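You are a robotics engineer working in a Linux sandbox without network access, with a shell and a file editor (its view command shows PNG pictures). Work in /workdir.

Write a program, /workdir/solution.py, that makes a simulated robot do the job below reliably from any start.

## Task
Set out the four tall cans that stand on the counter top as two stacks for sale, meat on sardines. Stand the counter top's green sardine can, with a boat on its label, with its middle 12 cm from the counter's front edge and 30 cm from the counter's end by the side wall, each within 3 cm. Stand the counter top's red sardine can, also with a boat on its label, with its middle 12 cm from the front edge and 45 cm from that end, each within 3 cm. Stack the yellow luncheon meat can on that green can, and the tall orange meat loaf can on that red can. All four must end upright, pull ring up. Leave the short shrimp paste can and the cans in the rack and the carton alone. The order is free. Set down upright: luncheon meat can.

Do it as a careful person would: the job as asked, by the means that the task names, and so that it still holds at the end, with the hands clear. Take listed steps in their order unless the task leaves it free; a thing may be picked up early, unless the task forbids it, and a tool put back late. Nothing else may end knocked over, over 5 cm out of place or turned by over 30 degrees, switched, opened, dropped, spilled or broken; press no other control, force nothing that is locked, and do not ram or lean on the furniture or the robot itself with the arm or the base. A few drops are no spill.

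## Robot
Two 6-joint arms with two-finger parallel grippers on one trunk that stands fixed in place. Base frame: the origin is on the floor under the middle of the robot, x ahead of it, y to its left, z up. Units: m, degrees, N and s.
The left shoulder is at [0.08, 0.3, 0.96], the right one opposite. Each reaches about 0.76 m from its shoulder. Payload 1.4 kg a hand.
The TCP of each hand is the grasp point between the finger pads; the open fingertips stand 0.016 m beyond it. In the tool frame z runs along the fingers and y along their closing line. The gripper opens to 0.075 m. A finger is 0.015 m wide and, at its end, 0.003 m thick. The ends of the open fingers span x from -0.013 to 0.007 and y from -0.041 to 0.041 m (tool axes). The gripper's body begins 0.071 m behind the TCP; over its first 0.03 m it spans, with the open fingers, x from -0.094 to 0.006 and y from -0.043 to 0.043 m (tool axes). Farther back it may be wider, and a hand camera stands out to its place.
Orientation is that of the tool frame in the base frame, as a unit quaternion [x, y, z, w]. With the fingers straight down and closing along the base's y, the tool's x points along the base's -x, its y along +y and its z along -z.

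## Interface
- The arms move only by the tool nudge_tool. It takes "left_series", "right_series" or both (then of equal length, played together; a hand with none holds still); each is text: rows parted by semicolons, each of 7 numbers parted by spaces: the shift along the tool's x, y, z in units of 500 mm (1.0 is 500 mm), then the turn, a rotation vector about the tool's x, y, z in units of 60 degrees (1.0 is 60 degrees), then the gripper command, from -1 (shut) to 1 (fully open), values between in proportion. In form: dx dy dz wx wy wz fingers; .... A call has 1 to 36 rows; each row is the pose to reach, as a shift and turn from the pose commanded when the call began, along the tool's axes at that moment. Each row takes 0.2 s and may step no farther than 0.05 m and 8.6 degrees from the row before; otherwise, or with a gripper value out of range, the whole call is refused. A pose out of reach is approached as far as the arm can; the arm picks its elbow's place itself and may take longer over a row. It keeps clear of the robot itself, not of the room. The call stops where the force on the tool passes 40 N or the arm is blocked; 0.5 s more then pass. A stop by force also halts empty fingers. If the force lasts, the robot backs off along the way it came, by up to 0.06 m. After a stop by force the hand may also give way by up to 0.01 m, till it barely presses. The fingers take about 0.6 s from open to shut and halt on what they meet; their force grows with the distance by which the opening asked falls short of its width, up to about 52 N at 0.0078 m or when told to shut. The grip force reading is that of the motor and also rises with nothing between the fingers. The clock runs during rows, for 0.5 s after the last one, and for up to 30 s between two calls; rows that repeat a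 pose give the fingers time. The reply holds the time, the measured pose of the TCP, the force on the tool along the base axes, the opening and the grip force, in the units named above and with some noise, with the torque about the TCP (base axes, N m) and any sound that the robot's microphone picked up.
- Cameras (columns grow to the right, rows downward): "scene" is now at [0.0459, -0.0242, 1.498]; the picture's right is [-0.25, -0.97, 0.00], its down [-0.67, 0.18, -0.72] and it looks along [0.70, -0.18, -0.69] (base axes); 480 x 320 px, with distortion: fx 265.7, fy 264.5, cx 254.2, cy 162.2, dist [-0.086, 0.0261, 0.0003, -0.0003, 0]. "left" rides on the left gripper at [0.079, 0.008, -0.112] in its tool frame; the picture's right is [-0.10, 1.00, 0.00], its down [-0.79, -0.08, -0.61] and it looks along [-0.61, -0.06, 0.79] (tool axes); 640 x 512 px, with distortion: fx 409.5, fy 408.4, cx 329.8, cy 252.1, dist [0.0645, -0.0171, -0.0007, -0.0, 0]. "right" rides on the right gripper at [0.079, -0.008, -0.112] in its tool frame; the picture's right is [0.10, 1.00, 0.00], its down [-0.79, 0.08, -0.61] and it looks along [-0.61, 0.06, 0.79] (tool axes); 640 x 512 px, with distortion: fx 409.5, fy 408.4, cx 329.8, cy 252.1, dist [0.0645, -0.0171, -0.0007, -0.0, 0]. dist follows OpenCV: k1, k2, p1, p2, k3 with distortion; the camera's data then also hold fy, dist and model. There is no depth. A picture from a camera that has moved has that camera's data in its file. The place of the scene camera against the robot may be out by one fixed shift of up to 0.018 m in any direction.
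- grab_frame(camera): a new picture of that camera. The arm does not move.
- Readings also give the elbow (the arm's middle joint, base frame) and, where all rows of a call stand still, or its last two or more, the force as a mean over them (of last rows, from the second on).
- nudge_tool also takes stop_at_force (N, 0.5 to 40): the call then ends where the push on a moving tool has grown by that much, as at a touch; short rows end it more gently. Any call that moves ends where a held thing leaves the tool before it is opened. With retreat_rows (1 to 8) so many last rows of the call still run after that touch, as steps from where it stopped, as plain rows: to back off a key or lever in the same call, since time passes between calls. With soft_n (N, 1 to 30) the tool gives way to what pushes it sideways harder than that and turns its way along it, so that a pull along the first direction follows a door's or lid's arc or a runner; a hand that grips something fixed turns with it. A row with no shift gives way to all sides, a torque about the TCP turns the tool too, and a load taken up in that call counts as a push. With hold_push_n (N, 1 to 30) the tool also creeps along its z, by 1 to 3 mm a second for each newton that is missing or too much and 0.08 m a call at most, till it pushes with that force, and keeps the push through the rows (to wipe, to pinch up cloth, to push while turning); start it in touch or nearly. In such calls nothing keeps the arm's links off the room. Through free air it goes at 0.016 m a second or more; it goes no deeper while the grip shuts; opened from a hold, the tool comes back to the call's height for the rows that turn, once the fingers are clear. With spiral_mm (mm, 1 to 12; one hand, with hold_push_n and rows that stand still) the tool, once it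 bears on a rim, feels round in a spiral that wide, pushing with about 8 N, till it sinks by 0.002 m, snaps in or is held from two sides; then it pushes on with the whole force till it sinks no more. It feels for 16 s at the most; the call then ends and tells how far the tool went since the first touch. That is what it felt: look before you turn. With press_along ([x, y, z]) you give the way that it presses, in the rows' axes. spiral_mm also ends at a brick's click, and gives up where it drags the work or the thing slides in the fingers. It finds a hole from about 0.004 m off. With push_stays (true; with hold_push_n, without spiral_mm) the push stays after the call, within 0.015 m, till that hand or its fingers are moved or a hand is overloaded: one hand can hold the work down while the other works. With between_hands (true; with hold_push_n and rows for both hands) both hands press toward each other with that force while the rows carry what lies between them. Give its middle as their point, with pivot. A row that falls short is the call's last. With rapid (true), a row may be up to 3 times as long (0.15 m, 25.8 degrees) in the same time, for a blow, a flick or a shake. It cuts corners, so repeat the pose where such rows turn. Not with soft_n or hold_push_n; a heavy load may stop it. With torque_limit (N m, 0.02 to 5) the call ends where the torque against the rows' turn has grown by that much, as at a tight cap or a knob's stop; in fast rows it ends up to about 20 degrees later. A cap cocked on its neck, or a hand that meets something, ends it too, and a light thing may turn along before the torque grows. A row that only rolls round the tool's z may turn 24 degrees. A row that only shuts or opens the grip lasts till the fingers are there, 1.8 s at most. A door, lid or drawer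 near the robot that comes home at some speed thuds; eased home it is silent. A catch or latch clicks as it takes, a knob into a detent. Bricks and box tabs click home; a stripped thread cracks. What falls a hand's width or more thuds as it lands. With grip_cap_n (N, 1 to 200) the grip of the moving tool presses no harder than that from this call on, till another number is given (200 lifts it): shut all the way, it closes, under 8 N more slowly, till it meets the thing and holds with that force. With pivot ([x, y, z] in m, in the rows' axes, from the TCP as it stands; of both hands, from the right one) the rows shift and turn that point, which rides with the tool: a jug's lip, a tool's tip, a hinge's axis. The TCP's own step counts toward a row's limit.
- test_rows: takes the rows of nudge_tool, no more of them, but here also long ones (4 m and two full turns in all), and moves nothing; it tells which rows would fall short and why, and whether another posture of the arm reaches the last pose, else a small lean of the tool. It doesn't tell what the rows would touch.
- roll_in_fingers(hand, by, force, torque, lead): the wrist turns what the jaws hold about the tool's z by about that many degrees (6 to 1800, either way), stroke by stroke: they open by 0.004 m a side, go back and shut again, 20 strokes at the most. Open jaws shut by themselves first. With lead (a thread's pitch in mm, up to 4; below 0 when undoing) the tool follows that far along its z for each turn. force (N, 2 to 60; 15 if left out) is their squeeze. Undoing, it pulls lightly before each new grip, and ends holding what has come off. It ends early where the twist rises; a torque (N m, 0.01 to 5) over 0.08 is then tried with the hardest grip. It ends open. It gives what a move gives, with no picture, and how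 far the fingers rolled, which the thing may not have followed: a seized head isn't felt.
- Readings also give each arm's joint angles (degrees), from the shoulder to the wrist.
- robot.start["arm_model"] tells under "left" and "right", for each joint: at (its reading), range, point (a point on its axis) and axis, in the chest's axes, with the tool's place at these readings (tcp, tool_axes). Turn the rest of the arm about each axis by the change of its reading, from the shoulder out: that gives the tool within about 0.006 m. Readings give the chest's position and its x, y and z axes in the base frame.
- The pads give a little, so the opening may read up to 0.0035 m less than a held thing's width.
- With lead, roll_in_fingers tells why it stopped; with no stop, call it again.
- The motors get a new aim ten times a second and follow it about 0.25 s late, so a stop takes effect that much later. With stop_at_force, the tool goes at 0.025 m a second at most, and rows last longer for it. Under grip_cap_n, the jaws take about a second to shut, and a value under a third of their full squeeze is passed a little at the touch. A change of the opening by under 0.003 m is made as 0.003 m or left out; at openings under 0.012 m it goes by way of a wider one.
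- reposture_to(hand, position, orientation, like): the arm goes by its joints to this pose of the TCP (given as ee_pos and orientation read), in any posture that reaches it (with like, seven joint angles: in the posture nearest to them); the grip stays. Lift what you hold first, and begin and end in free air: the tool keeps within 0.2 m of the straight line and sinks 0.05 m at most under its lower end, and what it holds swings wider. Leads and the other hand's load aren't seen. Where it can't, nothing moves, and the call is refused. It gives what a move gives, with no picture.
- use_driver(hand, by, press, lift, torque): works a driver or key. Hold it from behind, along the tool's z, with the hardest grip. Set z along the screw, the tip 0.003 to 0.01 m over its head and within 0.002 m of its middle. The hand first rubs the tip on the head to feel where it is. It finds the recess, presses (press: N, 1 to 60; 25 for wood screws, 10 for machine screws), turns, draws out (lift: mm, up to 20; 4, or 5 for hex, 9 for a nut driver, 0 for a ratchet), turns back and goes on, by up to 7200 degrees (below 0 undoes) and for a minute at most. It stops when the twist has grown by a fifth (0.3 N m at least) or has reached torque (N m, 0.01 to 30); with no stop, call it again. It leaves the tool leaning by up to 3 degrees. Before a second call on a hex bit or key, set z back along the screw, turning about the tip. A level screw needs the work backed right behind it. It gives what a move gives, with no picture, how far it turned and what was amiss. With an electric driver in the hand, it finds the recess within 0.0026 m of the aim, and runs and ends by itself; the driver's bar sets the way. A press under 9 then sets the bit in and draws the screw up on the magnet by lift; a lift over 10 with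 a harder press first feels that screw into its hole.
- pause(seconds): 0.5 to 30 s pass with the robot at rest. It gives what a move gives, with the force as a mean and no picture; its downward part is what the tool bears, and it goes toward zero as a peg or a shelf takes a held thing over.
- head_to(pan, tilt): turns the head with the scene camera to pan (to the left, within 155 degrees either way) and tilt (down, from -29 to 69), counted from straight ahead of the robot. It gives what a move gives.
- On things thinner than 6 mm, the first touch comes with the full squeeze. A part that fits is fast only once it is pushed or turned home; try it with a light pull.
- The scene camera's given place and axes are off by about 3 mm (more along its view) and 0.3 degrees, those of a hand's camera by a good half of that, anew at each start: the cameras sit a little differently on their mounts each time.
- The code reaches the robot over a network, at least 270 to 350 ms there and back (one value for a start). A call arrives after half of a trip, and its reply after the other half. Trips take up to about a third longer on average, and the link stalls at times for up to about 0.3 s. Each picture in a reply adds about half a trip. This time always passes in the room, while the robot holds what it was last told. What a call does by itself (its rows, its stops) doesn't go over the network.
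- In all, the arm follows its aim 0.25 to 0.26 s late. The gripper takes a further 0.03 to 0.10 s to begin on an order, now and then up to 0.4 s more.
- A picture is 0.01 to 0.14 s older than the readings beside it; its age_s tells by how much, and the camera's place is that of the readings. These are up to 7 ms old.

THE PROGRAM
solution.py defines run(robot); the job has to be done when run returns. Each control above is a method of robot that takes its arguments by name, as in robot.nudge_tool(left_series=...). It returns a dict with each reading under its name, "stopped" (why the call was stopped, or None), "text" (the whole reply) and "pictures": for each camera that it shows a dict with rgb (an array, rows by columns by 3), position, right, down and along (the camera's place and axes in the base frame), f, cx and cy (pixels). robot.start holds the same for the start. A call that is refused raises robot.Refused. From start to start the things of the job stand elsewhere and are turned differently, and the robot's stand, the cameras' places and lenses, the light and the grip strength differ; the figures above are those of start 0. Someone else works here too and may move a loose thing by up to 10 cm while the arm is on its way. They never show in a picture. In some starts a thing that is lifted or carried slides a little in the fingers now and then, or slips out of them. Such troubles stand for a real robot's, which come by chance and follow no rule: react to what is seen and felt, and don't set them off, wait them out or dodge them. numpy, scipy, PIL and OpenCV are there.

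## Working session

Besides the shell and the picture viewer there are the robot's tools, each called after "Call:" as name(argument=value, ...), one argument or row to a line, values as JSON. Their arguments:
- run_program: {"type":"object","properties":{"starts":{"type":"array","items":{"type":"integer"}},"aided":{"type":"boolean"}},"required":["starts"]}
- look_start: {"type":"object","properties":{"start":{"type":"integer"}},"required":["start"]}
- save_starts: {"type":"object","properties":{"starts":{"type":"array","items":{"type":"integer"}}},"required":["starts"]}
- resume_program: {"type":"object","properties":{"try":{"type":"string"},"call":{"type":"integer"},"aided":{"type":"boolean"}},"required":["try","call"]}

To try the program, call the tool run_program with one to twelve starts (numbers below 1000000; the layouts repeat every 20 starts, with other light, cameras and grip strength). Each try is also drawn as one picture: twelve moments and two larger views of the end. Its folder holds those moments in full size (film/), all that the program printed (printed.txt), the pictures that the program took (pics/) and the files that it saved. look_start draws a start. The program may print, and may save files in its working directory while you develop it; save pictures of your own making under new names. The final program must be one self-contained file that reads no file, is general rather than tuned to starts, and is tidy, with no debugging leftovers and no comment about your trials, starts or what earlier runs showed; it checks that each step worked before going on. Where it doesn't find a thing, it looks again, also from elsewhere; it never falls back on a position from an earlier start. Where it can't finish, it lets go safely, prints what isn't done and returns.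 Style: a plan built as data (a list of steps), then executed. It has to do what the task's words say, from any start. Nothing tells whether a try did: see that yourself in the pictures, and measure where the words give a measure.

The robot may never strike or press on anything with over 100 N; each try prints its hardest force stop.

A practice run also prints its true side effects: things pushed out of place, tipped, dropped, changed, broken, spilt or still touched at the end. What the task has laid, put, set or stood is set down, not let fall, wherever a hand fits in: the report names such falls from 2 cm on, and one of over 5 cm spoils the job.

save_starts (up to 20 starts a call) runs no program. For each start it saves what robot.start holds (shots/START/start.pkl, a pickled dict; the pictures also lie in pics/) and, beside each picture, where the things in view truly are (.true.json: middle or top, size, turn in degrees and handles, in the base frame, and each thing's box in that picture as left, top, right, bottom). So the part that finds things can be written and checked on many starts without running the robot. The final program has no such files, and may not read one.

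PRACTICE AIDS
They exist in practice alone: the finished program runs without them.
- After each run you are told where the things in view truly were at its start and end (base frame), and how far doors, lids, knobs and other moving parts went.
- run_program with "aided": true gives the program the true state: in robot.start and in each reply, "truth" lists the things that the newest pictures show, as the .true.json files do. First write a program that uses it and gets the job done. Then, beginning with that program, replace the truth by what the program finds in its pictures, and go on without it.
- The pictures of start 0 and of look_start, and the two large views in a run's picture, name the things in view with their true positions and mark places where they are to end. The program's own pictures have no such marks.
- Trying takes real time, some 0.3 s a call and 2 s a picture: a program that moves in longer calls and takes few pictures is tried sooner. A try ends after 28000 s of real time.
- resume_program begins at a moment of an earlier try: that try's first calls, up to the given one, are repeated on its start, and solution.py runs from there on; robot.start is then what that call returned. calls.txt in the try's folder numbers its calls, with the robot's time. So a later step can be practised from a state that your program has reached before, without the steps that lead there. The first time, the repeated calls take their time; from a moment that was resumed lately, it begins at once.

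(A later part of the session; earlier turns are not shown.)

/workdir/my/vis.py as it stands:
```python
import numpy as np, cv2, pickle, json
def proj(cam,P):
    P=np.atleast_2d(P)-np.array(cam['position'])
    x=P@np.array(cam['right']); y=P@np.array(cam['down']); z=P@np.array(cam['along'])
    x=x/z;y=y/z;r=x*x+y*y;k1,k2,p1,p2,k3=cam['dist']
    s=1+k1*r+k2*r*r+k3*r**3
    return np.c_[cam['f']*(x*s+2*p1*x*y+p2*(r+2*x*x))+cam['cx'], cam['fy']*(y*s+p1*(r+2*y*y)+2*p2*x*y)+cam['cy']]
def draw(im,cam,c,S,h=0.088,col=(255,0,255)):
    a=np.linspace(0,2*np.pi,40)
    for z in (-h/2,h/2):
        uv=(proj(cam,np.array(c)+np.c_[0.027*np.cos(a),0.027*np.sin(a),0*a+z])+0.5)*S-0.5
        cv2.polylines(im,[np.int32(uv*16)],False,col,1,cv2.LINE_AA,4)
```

```bash
cd /workdir; cat > my/cols.py <<'E'
import sys,glob; sys.path.insert(0,'my')
from vis import *
np.set_printoptions(precision=2,suppress=True,linewidth=160)
def names(T):
    b=sorted([t for t in T if t['name'].startswith('boat')],key=lambda t:t['centre'][1]); o={}
    if len(b)==2: o['green'],o['red']=b
    for t in T:
        if t['name'].startswith('lunch'): o['yellow']=t
        if t['name'].startswith('meat'): o['orange']=t
    return o
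def stats(cam,T,tag,hand):
    rgb=cv2.GaussianBlur(cam['rgb'],(3,3),0).astype(np.float32)/255
    if hand: ref=np.median(rgb[455:505,200:450].reshape(-1,3),0)
    else:
        uv=proj(cam,np.array([[x,y,0.92] for x in np.linspace(.42,.7,15) for y in np.linspace(-.2,.25,20)])).astype(int); ref=np.median(rgb[uv[:,1],uv[:,0]],0)
    hsv=cv2.cvtColor(rgb,cv2.COLOR_RGB2HSV)
    s='%-8s ref %s %s '%(tag,ref,cv2.cvtColor(ref[None,None],cv2.COLOR_RGB2HSV)[0,0,:2])
    for k,t in names(T).items():
        c=np.array(t['centre']); d=cam['position']-c; a0=np.arctan2(d[1],d[0])
        uv=proj(cam,np.array([c+[.027*np.cos(a0+a),.027*np.sin(a0+a),z] for a in np.linspace(-.9,.9,15) for z in np.linspace(-.035,.025,15)])).astype(int)
        ok=(uv>=0).all(1)&(uv[:,0]<rgb.shape[1])&(uv[:,1]<rgb.shape[0]); v=hsv[uv[ok,1],uv[ok,0]]
        if len(v)<100 or (hand and k!='green' and k!='yellow'): continue
        v=v[v[:,1]>=np.percentile(v[:,1],60)]; v[:,0]=(v[:,0]+90)%360-90
        m=np.median(v,0); s+=' %s %3.0f %.2f %.2f'%(k[0],*m)
    print(s)
for s in range(20):
    st=pickle.load(open(f'shots/{s}/start.pkl','rb')); T=json.load(open(f'shots/{s}/pics/000_scene.true.json'))['things']
    stats(st['pictures']['scene'],T,str(s),False)
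for d in sorted(glob.glob('runs/005*')):
    L=dict(pickle.load(open(d+'/log.pkl','rb'))); r=L['see:right']; stats(r['pictures']['right'],r['truth'],d[-7:],True)
for s in range(20):
    st=pickle.load(open(f'shots/{s}/start.pkl','rb'))
    print(s,[np.median(st['pictures'][h]['rgb'][455:505,200:450].reshape(-1,3),0) for h in ('left','right')],end='; ')
E
python3 my/cols.py
```

```text
0        ref [0.59 0.48 0.39] [27.06  0.34]  g  94 0.32 0.29 r  -2 0.74 0.80 y  39 0.69 0.73 o  25 0.69 0.79
1        ref [0.71 0.61 0.5 ] [30.   0.3]  g 154 0.37 0.31 r  -3 0.73 0.65 y  40 0.66 0.87 o  24 0.70 0.76
2        ref [0.65 0.58 0.49] [34.5   0.24]  g 146 0.26 0.37 r  -4 0.68 0.72 y  43 0.57 0.81 o  27 0.59 0.80
3        ref [0.53 0.44 0.35] [30.64  0.35]  g  53 0.27 0.28 r  -3 0.81 0.53 y  41 0.74 0.73 o  24 0.71 0.62
4        ref [0.6  0.53 0.44] [33.49  0.28]  g 158 0.54 0.31 r  -3 0.70 0.86 y  42 0.59 0.80 o  27 0.69 0.91
5        ref [0.61 0.53 0.45] [30.    0.26]  g 162 0.46 0.34 r  -3 0.70 0.64 y  44 0.62 0.88 o  26 0.65 0.76
6        ref [0.63 0.58 0.51] [35.81  0.19]  g 167 0.52 0.27 r   1 0.60 0.44 y  42 0.59 0.59 o  26 0.65 0.67
7        ref [0.54 0.49 0.4 ] [38.82  0.25]  g 159 0.52 0.30 r  -3 0.72 0.55 y  44 0.56 0.65 o  27 0.61 0.64
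8        ref [0.6  0.53 0.43] [33.41  0.29]  g 145 0.30 0.28 r  -3 0.75 0.64 y  42 0.68 0.73 o  26 0.60 0.62
9        ref [0.6  0.53 0.43] [34.09  0.29]  g 161 0.47 0.30 r  -3 0.66 0.65 y  44 0.69 0.80 o  26 0.68 0.78
10       ref [0.68 0.6  0.51] [33.1   0.25]  g  37 0.25 0.58 r  -2 0.56 0.69 y  43 0.56 0.82 o  26 0.63 0.75
11       ref [0.64 0.55 0.46] [29.03  0.28]  g 162 0.52 0.32 r   3 0.60 0.59 y  40 0.64 0.79 o  24 0.68 0.66
12       ref [0.6  0.57 0.51] [38.4   0.16]  g 165 0.44 0.35 r  -6 0.70 0.54 y  48 0.62 0.78 o  27 0.59 0.62
13       ref [0.65 0.56 0.47] [29.33  0.27]  g 156 0.48 0.30 r  -3 0.78 0.62 y  42 0.67 0.81 o  25 0.72 0.75
14       ref [0.53 0.46 0.38] [32.31  0.29]  g 156 0.42 0.30 r  -3 0.73 0.68 y  43 0.67 0.76 o  27 0.68 0.82
15       ref [0.59 0.51 0.4 ] [35.    0.32]  g  37 0.32 0.48 r   0 0.73 0.55 y  42 0.70 0.72 o  26 0.64 0.55
16       ref [0.67 0.58 0.49] [30.99  0.27]  g  43 0.26 0.48 r   1 0.62 0.61 y  39 0.61 0.72 o  24 0.58 0.60
17       ref [0.55 0.47 0.41] [25.71  0.25]  g 165 0.52 0.24 r  -1 0.70 0.39 y  38 0.69 0.60 o  24 0.71 0.61
18       ref [0.64 0.56 0.45] [34.9  0.3]  g 158 0.50 0.33 r  -2 0.72 0.66 y  42 0.65 0.86 o  27 0.69 0.85
19       ref [0.69 0.58 0.45] [31.94  0.35]  g 154 0.59 0.36 r   4 0.66 0.75 y  41 0.71 0.88 o  26 0.68 0.93
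_start0  ref [0.23 0.22 0.2 ] [30.    0.14]  g 157 0.56 0.22 y  42 0.75 0.76
start10  ref [0.26 0.26 0.27] [270.     0.03]  g 166 0.54 0.28 y  44 0.72 0.63
_start2  ref [0.26 0.24 0.23] [15.    0.12]  g 162 0.56 0.30 y  41 0.76 0.65
_start3  ref [0.28 0.25 0.24] [24.    0.14]  g 156 0.50 0.25 y  41 0.73 0.82
_start5  ref [0.29 0.26 0.26] [7.5  0.11]  g 157 0.45 0.30 y  40 0.68 0.86
_start7  ref [0.25 0.24 0.24] [30.    0.03]  g 163 0.54 0.26 y  46 0.73 0.68
_start8  ref [0.23 0.22 0.2 ] [25.71  0.12]  g 162 0.54 0.26 y  42 0.75 0.62
_start9  ref [0.33 0.29 0.28] [17.14  0.16]  g 157 0.44 0.43 y  39 0.67 0.92
0 [array([74., 67., 62.]), array([52., 48., 46.])]; 1 [array([89., 84., 82.]), array([79., 73., 71.])]; 2 [array([50., 46., 44.]), array([52., 46., 44.])]; 3 [array([62., 61., 61.]), array([71., 64., 60.])]; 4 [array([71., 69., 68.]), array([49., 47., 44.])]; 5 [array([77., 75., 76.]), array([51., 45., 44.])]; 6 [array([63., 60., 59.]), array([60., 58., 58.])]; 7 [array([63., 60., 55.]), array([55., 54., 52.])]; 8 [array([77., 76., 77.]), array([68., 63., 62.])]; 9 [array([68., 66., 66.]), array([127., 116., 113.])]; 10 [array([115., 112., 113.]), array([77., 73., 72.])]; 11 [array([82., 76., 75.]), array([55., 51., 50.])]; 12 [array([91., 92., 96.]), array([75., 73., 73.])]; 13 [array([65., 64., 67.]), array([55., 50., 49.])]; 14 [array([85., 78., 73.]), array([49., 45., 44.])]; 15 [array([59., 56., 53.]), array([104.,  93.,  85.])]; 16 [array([72., 64., 60.]), array([69., 64., 62.])]; 17 [array([51., 51., 54.]), array([69., 67., 70.])]; 18 [array([95., 91., 88.]), array([75., 74., 72.])]; 19 [array([77., 74., 69.]), array([103., 102., 101.])]; 
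```

```bash
cd /workdir; mkdir -p src; cat > src/a_head.py <<'E'
"""Set out four tall cans on the counter top as two stacks, meat on sardines.

The scene camera finds the counter's corner and the cans.  A hand takes each can
with its fingers slanting down, steered by its own camera; the other hand's
camera watches from the side while a can is stacked.  The counter is surveyed
after every move, and the first step of PLAN that does not hold is done next.
"""
from dataclasses import dataclass

import cv2
import numpy as np
from scipy.ndimage import map_coordinates
from scipy.optimize import least_squares
from scipy.spatial.transform import Rotation

UP = np.array([0.0, 0.0, 1.0])
COUNTER_Z = 0.92
EDGE_TRIM = 0.014       # the blue trim stands out this far before the beige top
RADIUS = 0.027          # of every can, at its rims
LABEL_RADIUS = 0.0263
HEIGHT = 0.0875         # of the tall cans
SHORT_HEIGHT = 0.054    # of the shrimp paste can

# Label colours: hue and its spread in degrees, least saturation.
LABELS = {"green": (160, 40, 0.20), "red": (-3, 15, 0.45),
          "yellow": (44, 11, 0.48), "orange": (24, 9, 0.50)}


def unit(v):
    return v / np.maximum(np.linalg.norm(v, axis=-1, keepdims=True), 1e-9)


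def heading(degrees):
    """Level unit vector(s) at that angle from the base's x."""
    a = np.radians(degrees)
    return np.stack([np.cos(a), np.sin(a), np.zeros_like(a)], axis=-1)


def ramp(x, low, high):
    return np.clip((x - low) / (high - low), 0.0, 1.0)


def lattice(*ranges):
    """All combinations of the ranges' values, one to a row."""
    return np.stack(np.meshgrid(*ranges, indexing="ij"), axis=-1).reshape(-1, len(ranges))


@dataclass
class Can:
    centre: np.ndarray
    axis: np.ndarray
    height: float = HEIGHT

    @property
    def upright(self):
        return abs(self.axis[2]) > 0.9

    @property
    def top(self):
        return self.centre + self.axis * self.height / 2

    @property
    def foot(self):
        return self.centre - self.axis * self.height / 2

    def distance(self, points):
        """Distance of the points from the can's surface, below 0 inside it."""
        offset = points - self.centre
        along = offset @ self.axis
        radial = np.linalg.norm(offset - along[..., None] * self.axis, axis=-1) - RADIUS
        axial = np.abs(along) - self.height / 2
        return (np.hypot(np.maximum(radial, 0), np.maximum(axial, 0))
                + np.minimum(np.maximum(radial, axial), 0))


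def standing(xy, level=0, height=HEIGHT):
    return Can(np.array([xy[0], xy[1], COUNTER_Z + level * HEIGHT + height / 2]), UP, height)


@dataclass
class Counter:
    """The counter top, measured from its front corner by the side wall."""
    corner: np.ndarray
    inward: np.ndarray
    lengthwise: np.ndarray

    def point(self, from_front, from_end):
        return (self.corner + np.multiply.outer(from_front, self.inward)
                + np.multiply.outer(from_end, self.lengthwise))

    def measure(self, points):
        return (points - self.corner) @ self.inward, (points - self.corner) @ self.lengthwise

E
cat > src/b_vision.py <<'E'

# ---------------------------------------------------------------- seeing

class View:
    """One picture with its camera model, white-balanced by balance()."""

    def __init__(self, picture):
        self.picture = picture
        self.position = np.array(picture["position"], float)
        self.axes = np.array([picture[k] for k in ("right", "down", "along")], float)
        self.rgb = np.asarray(picture["rgb"], np.float32) / 255
        self.hsv = None

    def balance(self, seen, true):
        """Take out the colour cast, given how a known colour came out."""
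        gain = np.asarray(true) / np.maximum(seen, 1e-3)
        self.rgb = self.rgb * (gain / gain.mean()).astype(np.float32)
        self.hsv = cv2.cvtColor(cv2.GaussianBlur(self.rgb, (0, 0), 0.6), cv2.COLOR_RGB2HSV)

    def project(self, points):
        local = (points - self.position) @ self.axes.T
        depth = np.maximum(local[..., 2], 1e-3)
        x, y = np.clip(local[..., 0] / depth, -1.8, 1.8), np.clip(local[..., 1] / depth, -1.8, 1.8)
        k1, k2, p1, p2, k3 = self.picture.get("dist", np.zeros(5))
        r2 = x * x + y * y
        bend = 1 + r2 * (k1 + r2 * (k2 + r2 * k3))
        u = x * bend + 2 * p1 * x * y + p2 * (r2 + 2 * x * x)
        v = y * bend + 2 * p2 * x * y + p1 * (r2 + 2 * y * y)
        return np.stack([self.picture["f"] * u + self.picture["cx"],
                         self.picture.get("fy", self.picture["f"]) * v + self.picture["cy"]], axis=-1)

    @staticmethod
    def read(image, pixels):
        """The image's values at those pixels; 0 outside it."""
        where = [pixels[..., 1], pixels[..., 0]]
        if image.ndim == 2:
            return map_coordinates(image, where, order=1)
        return np.stack([map_coordinates(image[..., c], where, order=1) for c in range(3)], axis=-1)

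    def visible(self, points, pixels):
        return self.read(np.ones(self.rgb.shape[:2], np.float32), pixels) > 0.99

    def like(self, hue, spread, least_saturation):
        """How well each pixel has that colour, from 0 to 1."""
        off = np.abs((self.hsv[..., 0] - hue + 180) % 360 - 180) / spread
        return (ramp(off, 1.15, 0.7) * ramp(self.hsv[..., 1], least_saturation - 0.07, least_saturation + 0.09)
                * ramp(self.hsv[..., 2], 0.03, 0.07))

    def on_can(self, centres, axes, local):
        """Points of cans, given as (toward the camera, sideways, along the axis)."""
        axes = np.broadcast_to(axes, centres.shape)
        side = unit(np.cross(axes, self.position - centres))
        frames = np.stack([np.cross(side, axes), side, axes], axis=-2)
        return centres[..., None, :] + local @ frames

    def mean_on_can(self, image, centres, axes, local):
        """Mean of the image over such points; hidden points count as 0 once they are many."""
        points = self.on_can(centres, axes, local)
        pixels = self.project(points)
        seen = self.visible(points, pixels)
        return (self.read(image, pixels) * seen).sum(-1) / np.maximum(seen.sum(-1), 0.6 * len(local))

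    def label_match(self, colour, centres, axes, low=-0.040, high=0.040):
        """High where the colour fills a can's label and ends at its border."""
        across = np.linspace(-0.87, 0.87, 7)
        heights = np.linspace(low + 0.003, high - 0.003, 7)
        inside = self.mean_on_can(colour, centres, axes, wall_points(across, heights))
        beside = lattice([0.0], RADIUS * np.array([-1.35, -1.13, 1.13, 1.35]), heights)
        beyond = wall_points(across, [low - 0.008, low - 0.004, high + 0.004, high + 0.008])
        return (inside - 0.6 * self.mean_on_can(colour, centres, axes, beside)
                - 0.4 * self.mean_on_can(colour, centres, axes, beyond))


def wall_points(across, heights):
    """Points on the half of a can's wall that faces the camera."""
    s, h = lattice(across, heights).T
    return np.stack([LABEL_RADIUS * np.sqrt(1 - s * s), LABEL_RADIUS * s, h], axis=-1)


def climb(score, start, steps, rounds):
    """Best parameters near start, by a grid that shrinks round by round."""
    best, steps = np.array(start, float), np.array(steps, float)
    for _ in range(rounds):
        trials = best + lattice(*[np.arange(-2, 3) * s if s else [0.0] for s in steps])
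        values = score(trials)
        best, steps = trials[np.argmax(values)], steps * 0.5
    return best, values.max()


class SceneView(View):
    """A picture of the scene camera, which looks down on the counter."""
    BEIGE = np.array([0.61, 0.535, 0.445])

    def __init__(self, picture):
        super().__init__(picture)
        patch = self.project(lattice(np.linspace(0.42, 0.72, 20), np.linspace(-0.2, 0.3, 30), [COUNTER_Z]))
        self.balance(np.median(self.read(self.rgb, patch), axis=0), self.BEIGE)
        top = np.median(self.read(self.rgb, patch), axis=0)
        ratio = np.log(np.maximum(self.rgb, 0.02) / top)
        brightness = ratio.mean(-1)
        tint = np.linalg.norm(ratio - brightness[..., None], axis=-1)
        self.bare = (ramp(tint, 0.20, 0.08) * ramp(brightness, -0.55, -0.30) * ramp(brightness, 0.38, 0.25))
        self.bare = self.bare.astype(np.float32)

    def find_counter(self):
        """The front edge is where beige meets the blue trim; the end is where the beige stops."""
        blue = self.like(205, 35, 0.15)
        ys = np.linspace(-0.22, 0.30, 60)

        def front_match(lines):
            edge = np.stack(np.broadcast_arrays(lines[:, :1] + lines[:, 1:] * ys, ys, COUNTER_Z), axis=-1)
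            total = 0
            for gap in (0.003, 0.007, 0.012):
                inner, outer = self.project(edge + [gap, 0, 0]), self.project(edge - [gap, 0, 0])
                total = total + (self.read(blue, outer) - self.read(blue, inner)).mean(-1) / 3
            return total + self.read(self.bare, self.project(edge + [0.05, 0, 0])).mean(-1)

        lines = lattice(np.arange(0.2, 0.55, 0.004), np.arange(-0.2, 0.21, 0.02))
        (x0, slope), front_quality = climb(front_match, lines[np.argmax(front_match(lines))], (0.002, 0.01), 4)
        inward, lengthwise = unit(np.array([1, -slope, 0])), unit(np.array([slope, 1, 0]))
        front = Counter(np.array([x0, 0, COUNTER_Z]), inward, lengthwise)

        ends = np.arange(-0.60, -0.15, 0.001)
        strip = front.point(*lattice(np.linspace(0.02, 0.45, 50), ends).T).reshape(50, len(ends), 3)
        pixels = self.project(strip)
        shade, bare = np.log(self.read(self.rgb, pixels) + 0.03), self.read(self.bare, pixels)
        step = np.linalg.norm(np.roll(shade, -4, 1) - np.roll(shade, 4, 1), axis=-1)
        end_match = (np.tanh(step / 0.2) * np.roll(bare, -14, 1) * np.roll(self.visible(strip, pixels), 6, 1)).mean(0)
        end_match[:15] = end_match[-15:] = 0
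        peak = np.argmax(end_match)
        near = slice(max(peak - 8, 0), peak + 9)
        end = np.average(ends[near], weights=np.maximum(end_match[near] - 0.7 * end_match[peak], 0) + 1e-9)
        if front_quality < 1.1 or end_match[peak] < 0.3:
            return None
        return Counter(front.point(-EDGE_TRIM, end), inward, lengthwise)

    def outline_match(self, centres, axes, height):
        """High where bare counter surrounds a can's outline and none shows within it."""
        axes = np.broadcast_to(axes, centres.shape)
        axes = axes * np.sign(((self.position - centres) * axes).sum(-1, keepdims=True) + 1e-9)
        half = height / 2
        arc = np.radians(np.linspace(-70, 70, 7))
        ring = np.stack([np.cos(arc), np.sin(arc), np.zeros(7)], axis=-1)
        far = ring * [-1, 1, 0]
        heights = np.linspace(-half + 0.004, half - 0.004, 6)
        within = np.vstack([far * 0.023 + [0, 0, half], far * 0.012 + [0, 0, half], ring * 0.015 + [0, 0, half],
                            wall_points([-0.87, 0.87], heights), ring * 0.026 - [0, 0, half - 0.004]])
        around = np.vstack([far * 0.033 + [0, 0, half], far * 0.037 + [0, 0, half], ring * 0.034 - [0, 0, half],
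                            lattice([0.0], [-0.032, 0.032], heights)])
        return self.mean_on_can(self.bare, centres, axes, around) - self.mean_on_can(self.bare, centres, axes, within)

    def search(self, colour, counter, level, height=HEIGHT, label=(-0.040, 0.040)):
        """Best match of a can that stands on that level or, with level None, lies on the counter."""
        lying = level is None
        z = COUNTER_Z + RADIUS if lying else standing((0, 0), level, height).centre[2]

        def poses(p):
            return np.c_[p[:, :2], np.full(len(p), z)], heading(p[:, 2]) if lying else UP

        def match(p):
            return self.label_match(colour, *poses(p), *label) + 0.6 * self.outline_match(*poses(p), height)

        spots = counter.point(*lattice(np.arange(0, 0.53, 0.008), np.arange(0, 0.80, 0.008)).T)
        spots[:, 2] = z
        amount = self.read(cv2.GaussianBlur(colour, (0, 0), 4), self.project(spots))
        spots = spots[np.argsort(-amount)[:300], :2]
        trials = np.vstack([np.c_[spots, np.full(len(spots), turn)] for turn in (range(0, 180, 20) if lying else [0])])
        best, quality = climb(match, trials[np.argmax(match(trials))], (0.003, 0.003, 7 * lying), 4)
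        centres, axes = poses(best[None])
        return Can(centres[0], axes[0] if lying else UP, height), quality
E
cat > my/build.sh <<'E'
cd /workdir; cat src/[a-z]_*.py > my/sol.py
E
cat > my/t_scene.py <<'E'
import sys,glob,time; sys.path.insert(0,'my')
from sol import *
import pickle,json
np.set_printoptions(precision=1,suppress=True,linewidth=180)
def names(T):
    b=sorted([t for t in T if t['name'].startswith('boat')],key=lambda t:t['centre'][1]); o={}
    if len(b)==2: o['green'],o['red']=b
    for t in T:
        if t['name'].startswith('lunch'): o['yellow']=t
        if t['name'].startswith('meat'): o['orange']=t
    return o
if __name__=='__main__':
  for s in range(20):
    st=pickle.load(open(f'shots/{s}/start.pkl','rb')); T=json.load(open(f'shots/{s}/pics/000_scene.true.json'))['things']
    fl=[t for t in T if 'front flap' in t['name']]; ct=[t for t in T if t['name']=='counter top']
    c=np.array(ct[0]['top'][:2]) if ct else np.array(fl[0]['centre'][:2])-[0.023,0.25]
    t0=time.time(); v=SceneView(st['pictures']['scene']); C=v.find_counter()
    if C is None: print(s,'no counter'); continue
    o='%2d corner %s yaw %.1f '%(s,(C.corner[:2]-c+[0.282,0.618])*1000,np.degrees(C.inward[1]))
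    for k,t in names(T).items():
        col=v.like(*LABELS[k]); r=[v.search(col,C,l) for l in (0,1,None)]
        o+='|%s %3.0f %3.0f q %.2f %.2f %.2f'%(k[0],*((r[0][0].centre-t['centre'])[:2]*1000),*[x[1] for x in r])
    print(o,'%.1fs'%(time.time()-t0))
E
sh my/build.sh; python3 my/t_scene.py
```

```text
 0 corner [16.9 -0.5] yaw 0.1 |g  17   1 q 0.87 0.54 0.67|r  19   7 q 1.23 0.78 0.80|y  19   4 q 1.20 0.80 0.92|o  18   6 q 1.16 0.79 0.68 0.6s
 1 corner [-11.1   3.5] yaw 0.1 |g -10   2 q 0.73 0.47 0.54|r -12   4 q 1.08 0.67 0.74|y -11   4 q 1.07 0.71 0.88|o -12   4 q 1.19 0.77 0.90 0.5s
 2 corner [16.4 -4.4] yaw 0.3 |g  19  -2 q 0.70 0.43 0.64|r  14   1 q 1.08 0.68 0.69|y  15  -1 q 0.99 0.72 0.82|o  15   0 q 0.89 0.56 0.64 0.5s
 3 corner [-2.8 11.8] yaw -0.1 |g  -1  11 q 0.63 0.38 0.67|r  -0  14 q 1.08 0.66 0.71|y  -0  13 q 1.02 0.62 0.74|o  -1  13 q 1.15 0.76 0.77 0.5s
 4 corner [-3.6 -5.2] yaw 0.3 |g  -3  -4 q 0.72 0.48 0.55|r  -7  -3 q 1.06 0.68 0.70|y  -5  -2 q 0.94 0.60 0.71|o  -6  -1 q 1.13 0.79 0.87 0.5s
 5 corner [11.2  6.8] yaw 0.1 |g  11   6 q 0.74 0.46 0.56|r  11   6 q 1.02 0.60 0.68|y  11   7 q 0.98 0.61 0.72|o  10   6 q 0.94 0.60 0.66 0.5s
 6 corner [ 1.7 11.1] yaw -0.1 |g  10  13 q 0.81 0.52 0.58|r   5  19 q 1.00 0.57 0.61|y   7  14 q 1.14 0.71 0.88|o   6  18 q 1.05 0.72 0.68 0.5s
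 7 corner [-8.   1.2] yaw -0.1 |g  -8  -2 q 1.03 0.64 0.85|r  -7   1 q 1.34 0.82 0.92|y  -7  -2 q 1.01 0.66 0.71|o 119 -51 q 0.61 0.48 0.68 0.5s
 8 corner [-5.2  6.6] yaw 0.3 |g -10   7 q 0.70 0.47 0.62|r  -8   7 q 1.17 0.74 0.76|y  -7   7 q 1.14 0.82 0.90|o 108 -63 q 0.59 0.53 0.68 0.5s
 9 corner [-0.1 -8.9] yaw 0.2 |g   7  -9 q 0.75 0.51 0.60|r   0  -2 q 0.98 0.59 0.65|y   1  -5 q 1.06 0.66 0.69|o   1  -3 q 1.09 0.73 0.71 0.5s
10 corner [  6.2 -17.1] yaw 0.3 |g  10 -17 q 0.71 0.42 0.60|r   4 -12 q 1.09 0.66 0.77|y   7 -14 q 0.97 0.59 0.69|o   4 -13 q 1.19 0.77 0.92 0.5s
11 corner [12.6  8.7] yaw 0.1 |g  10   9 q 0.90 0.56 0.71|r  12  12 q 1.06 0.65 0.72|y  13  10 q 0.86 0.59 0.64|o  11  10 q 1.16 0.78 0.91 0.5s
12 corner [20.8 -3.8] yaw -0.4 |g  24  -4 q 0.97 0.62 0.70|r  25   0 q 1.16 0.76 0.62|y  26  -3 q 1.18 0.73 0.69|o  26  -1 q 1.23 0.78 0.90 0.5s
13 corner [ 2.2 -8.9] yaw 0.5 |g   1 -10 q 1.00 0.64 0.78|r  -2  -5 q 1.02 0.62 0.63|y   1  -6 q 0.92 0.63 0.52|o  -1  -6 q 1.23 0.82 0.72 0.5s
14 corner [-4.   1.9] yaw -0.1 |g  -3  -2 q 0.75 0.45 0.58|r  -4   3 q 1.32 0.80 0.93|y  -3   1 q 1.11 0.77 0.88|o  -3   3 q 0.98 0.67 0.72 0.5s
15 corner [22.5  5.8] yaw 0.1 |g  28   6 q 0.70 0.45 0.57|r  24  10 q 1.05 0.64 0.63|y  24   7 q 1.17 0.71 0.81|o 127 -55 q 0.59 0.54 0.68 0.5s
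16 corner [18.8 67.2] yaw 0.5 |g  22  -8 q 0.53 0.35 0.50|r  19  -2 q 1.01 0.64 0.64|y  22  -5 q 1.11 0.85 0.89|o 173 318 q 0.46 0.48 0.67 0.5s
17 corner [-7. -6.] yaw -0.2 |g  -5  -6 q 0.92 0.63 0.68|r  -3   1 q 1.01 0.69 0.73|y  -3  -4 q 1.19 0.81 0.86|o  -3  -1 q 1.11 0.74 0.65 0.5s
18 corner [-5.5  7.9] yaw 0.0 |g  -4   9 q 0.81 0.53 0.48|r  -4  14 q 0.86 0.53 0.56|y  -2  11 q 0.99 0.66 0.80|o  -3  12 q 1.02 0.65 0.68 0.5s
19 corner [ 5.4 13.2] yaw 0.1 |g   8  13 q 0.90 0.57 0.66|r   4  15 q 1.02 0.56 0.64|y   3  13 q 1.12 0.74 0.86|o   5  14 q 0.93 0.60 0.70 0.5s
```

```bash
cd /workdir; cat > my/maps.py <<'E'
import sys; sys.path.insert(0,'my')
from t_scene import *
rows=[]
for s in (3,16,2,10,12):
    st=pickle.load(open(f'shots/{s}/start.pkl','rb')); T=json.load(open(f'shots/{s}/pics/000_scene.true.json'))['things']
    b=np.array([t['box'] for t in names(T).values()]); cx=(b[:,0].min()+b[:,2].max())//2; cy=(b[:,1].min()+b[:,3].max())//2-8
    v=SceneView(st['pictures']['scene'])
    col=sum(v.like(*LABELS[k])[...,None]*np.array(c) for k,c in (('green',(0,1,0)),('red',(1,0,0)),('yellow',(1,1,0)),('orange',(.2,.4,1))))
    ims=[v.rgb,col,np.dstack([v.bare]*3)]
    rows.append(np.hstack([cv2.resize(np.uint8(np.clip(i[cy-35:cy+35,cx-80:cx+80,::-1],0,1)*255),None,fx=3.5,fy=3.5,interpolation=cv2.INTER_NEAREST) for i in ims]))
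cv2.imwrite('my/a.png',np.vstack(rows))
E
python3 my/maps.py
```

```text
(no output)
```

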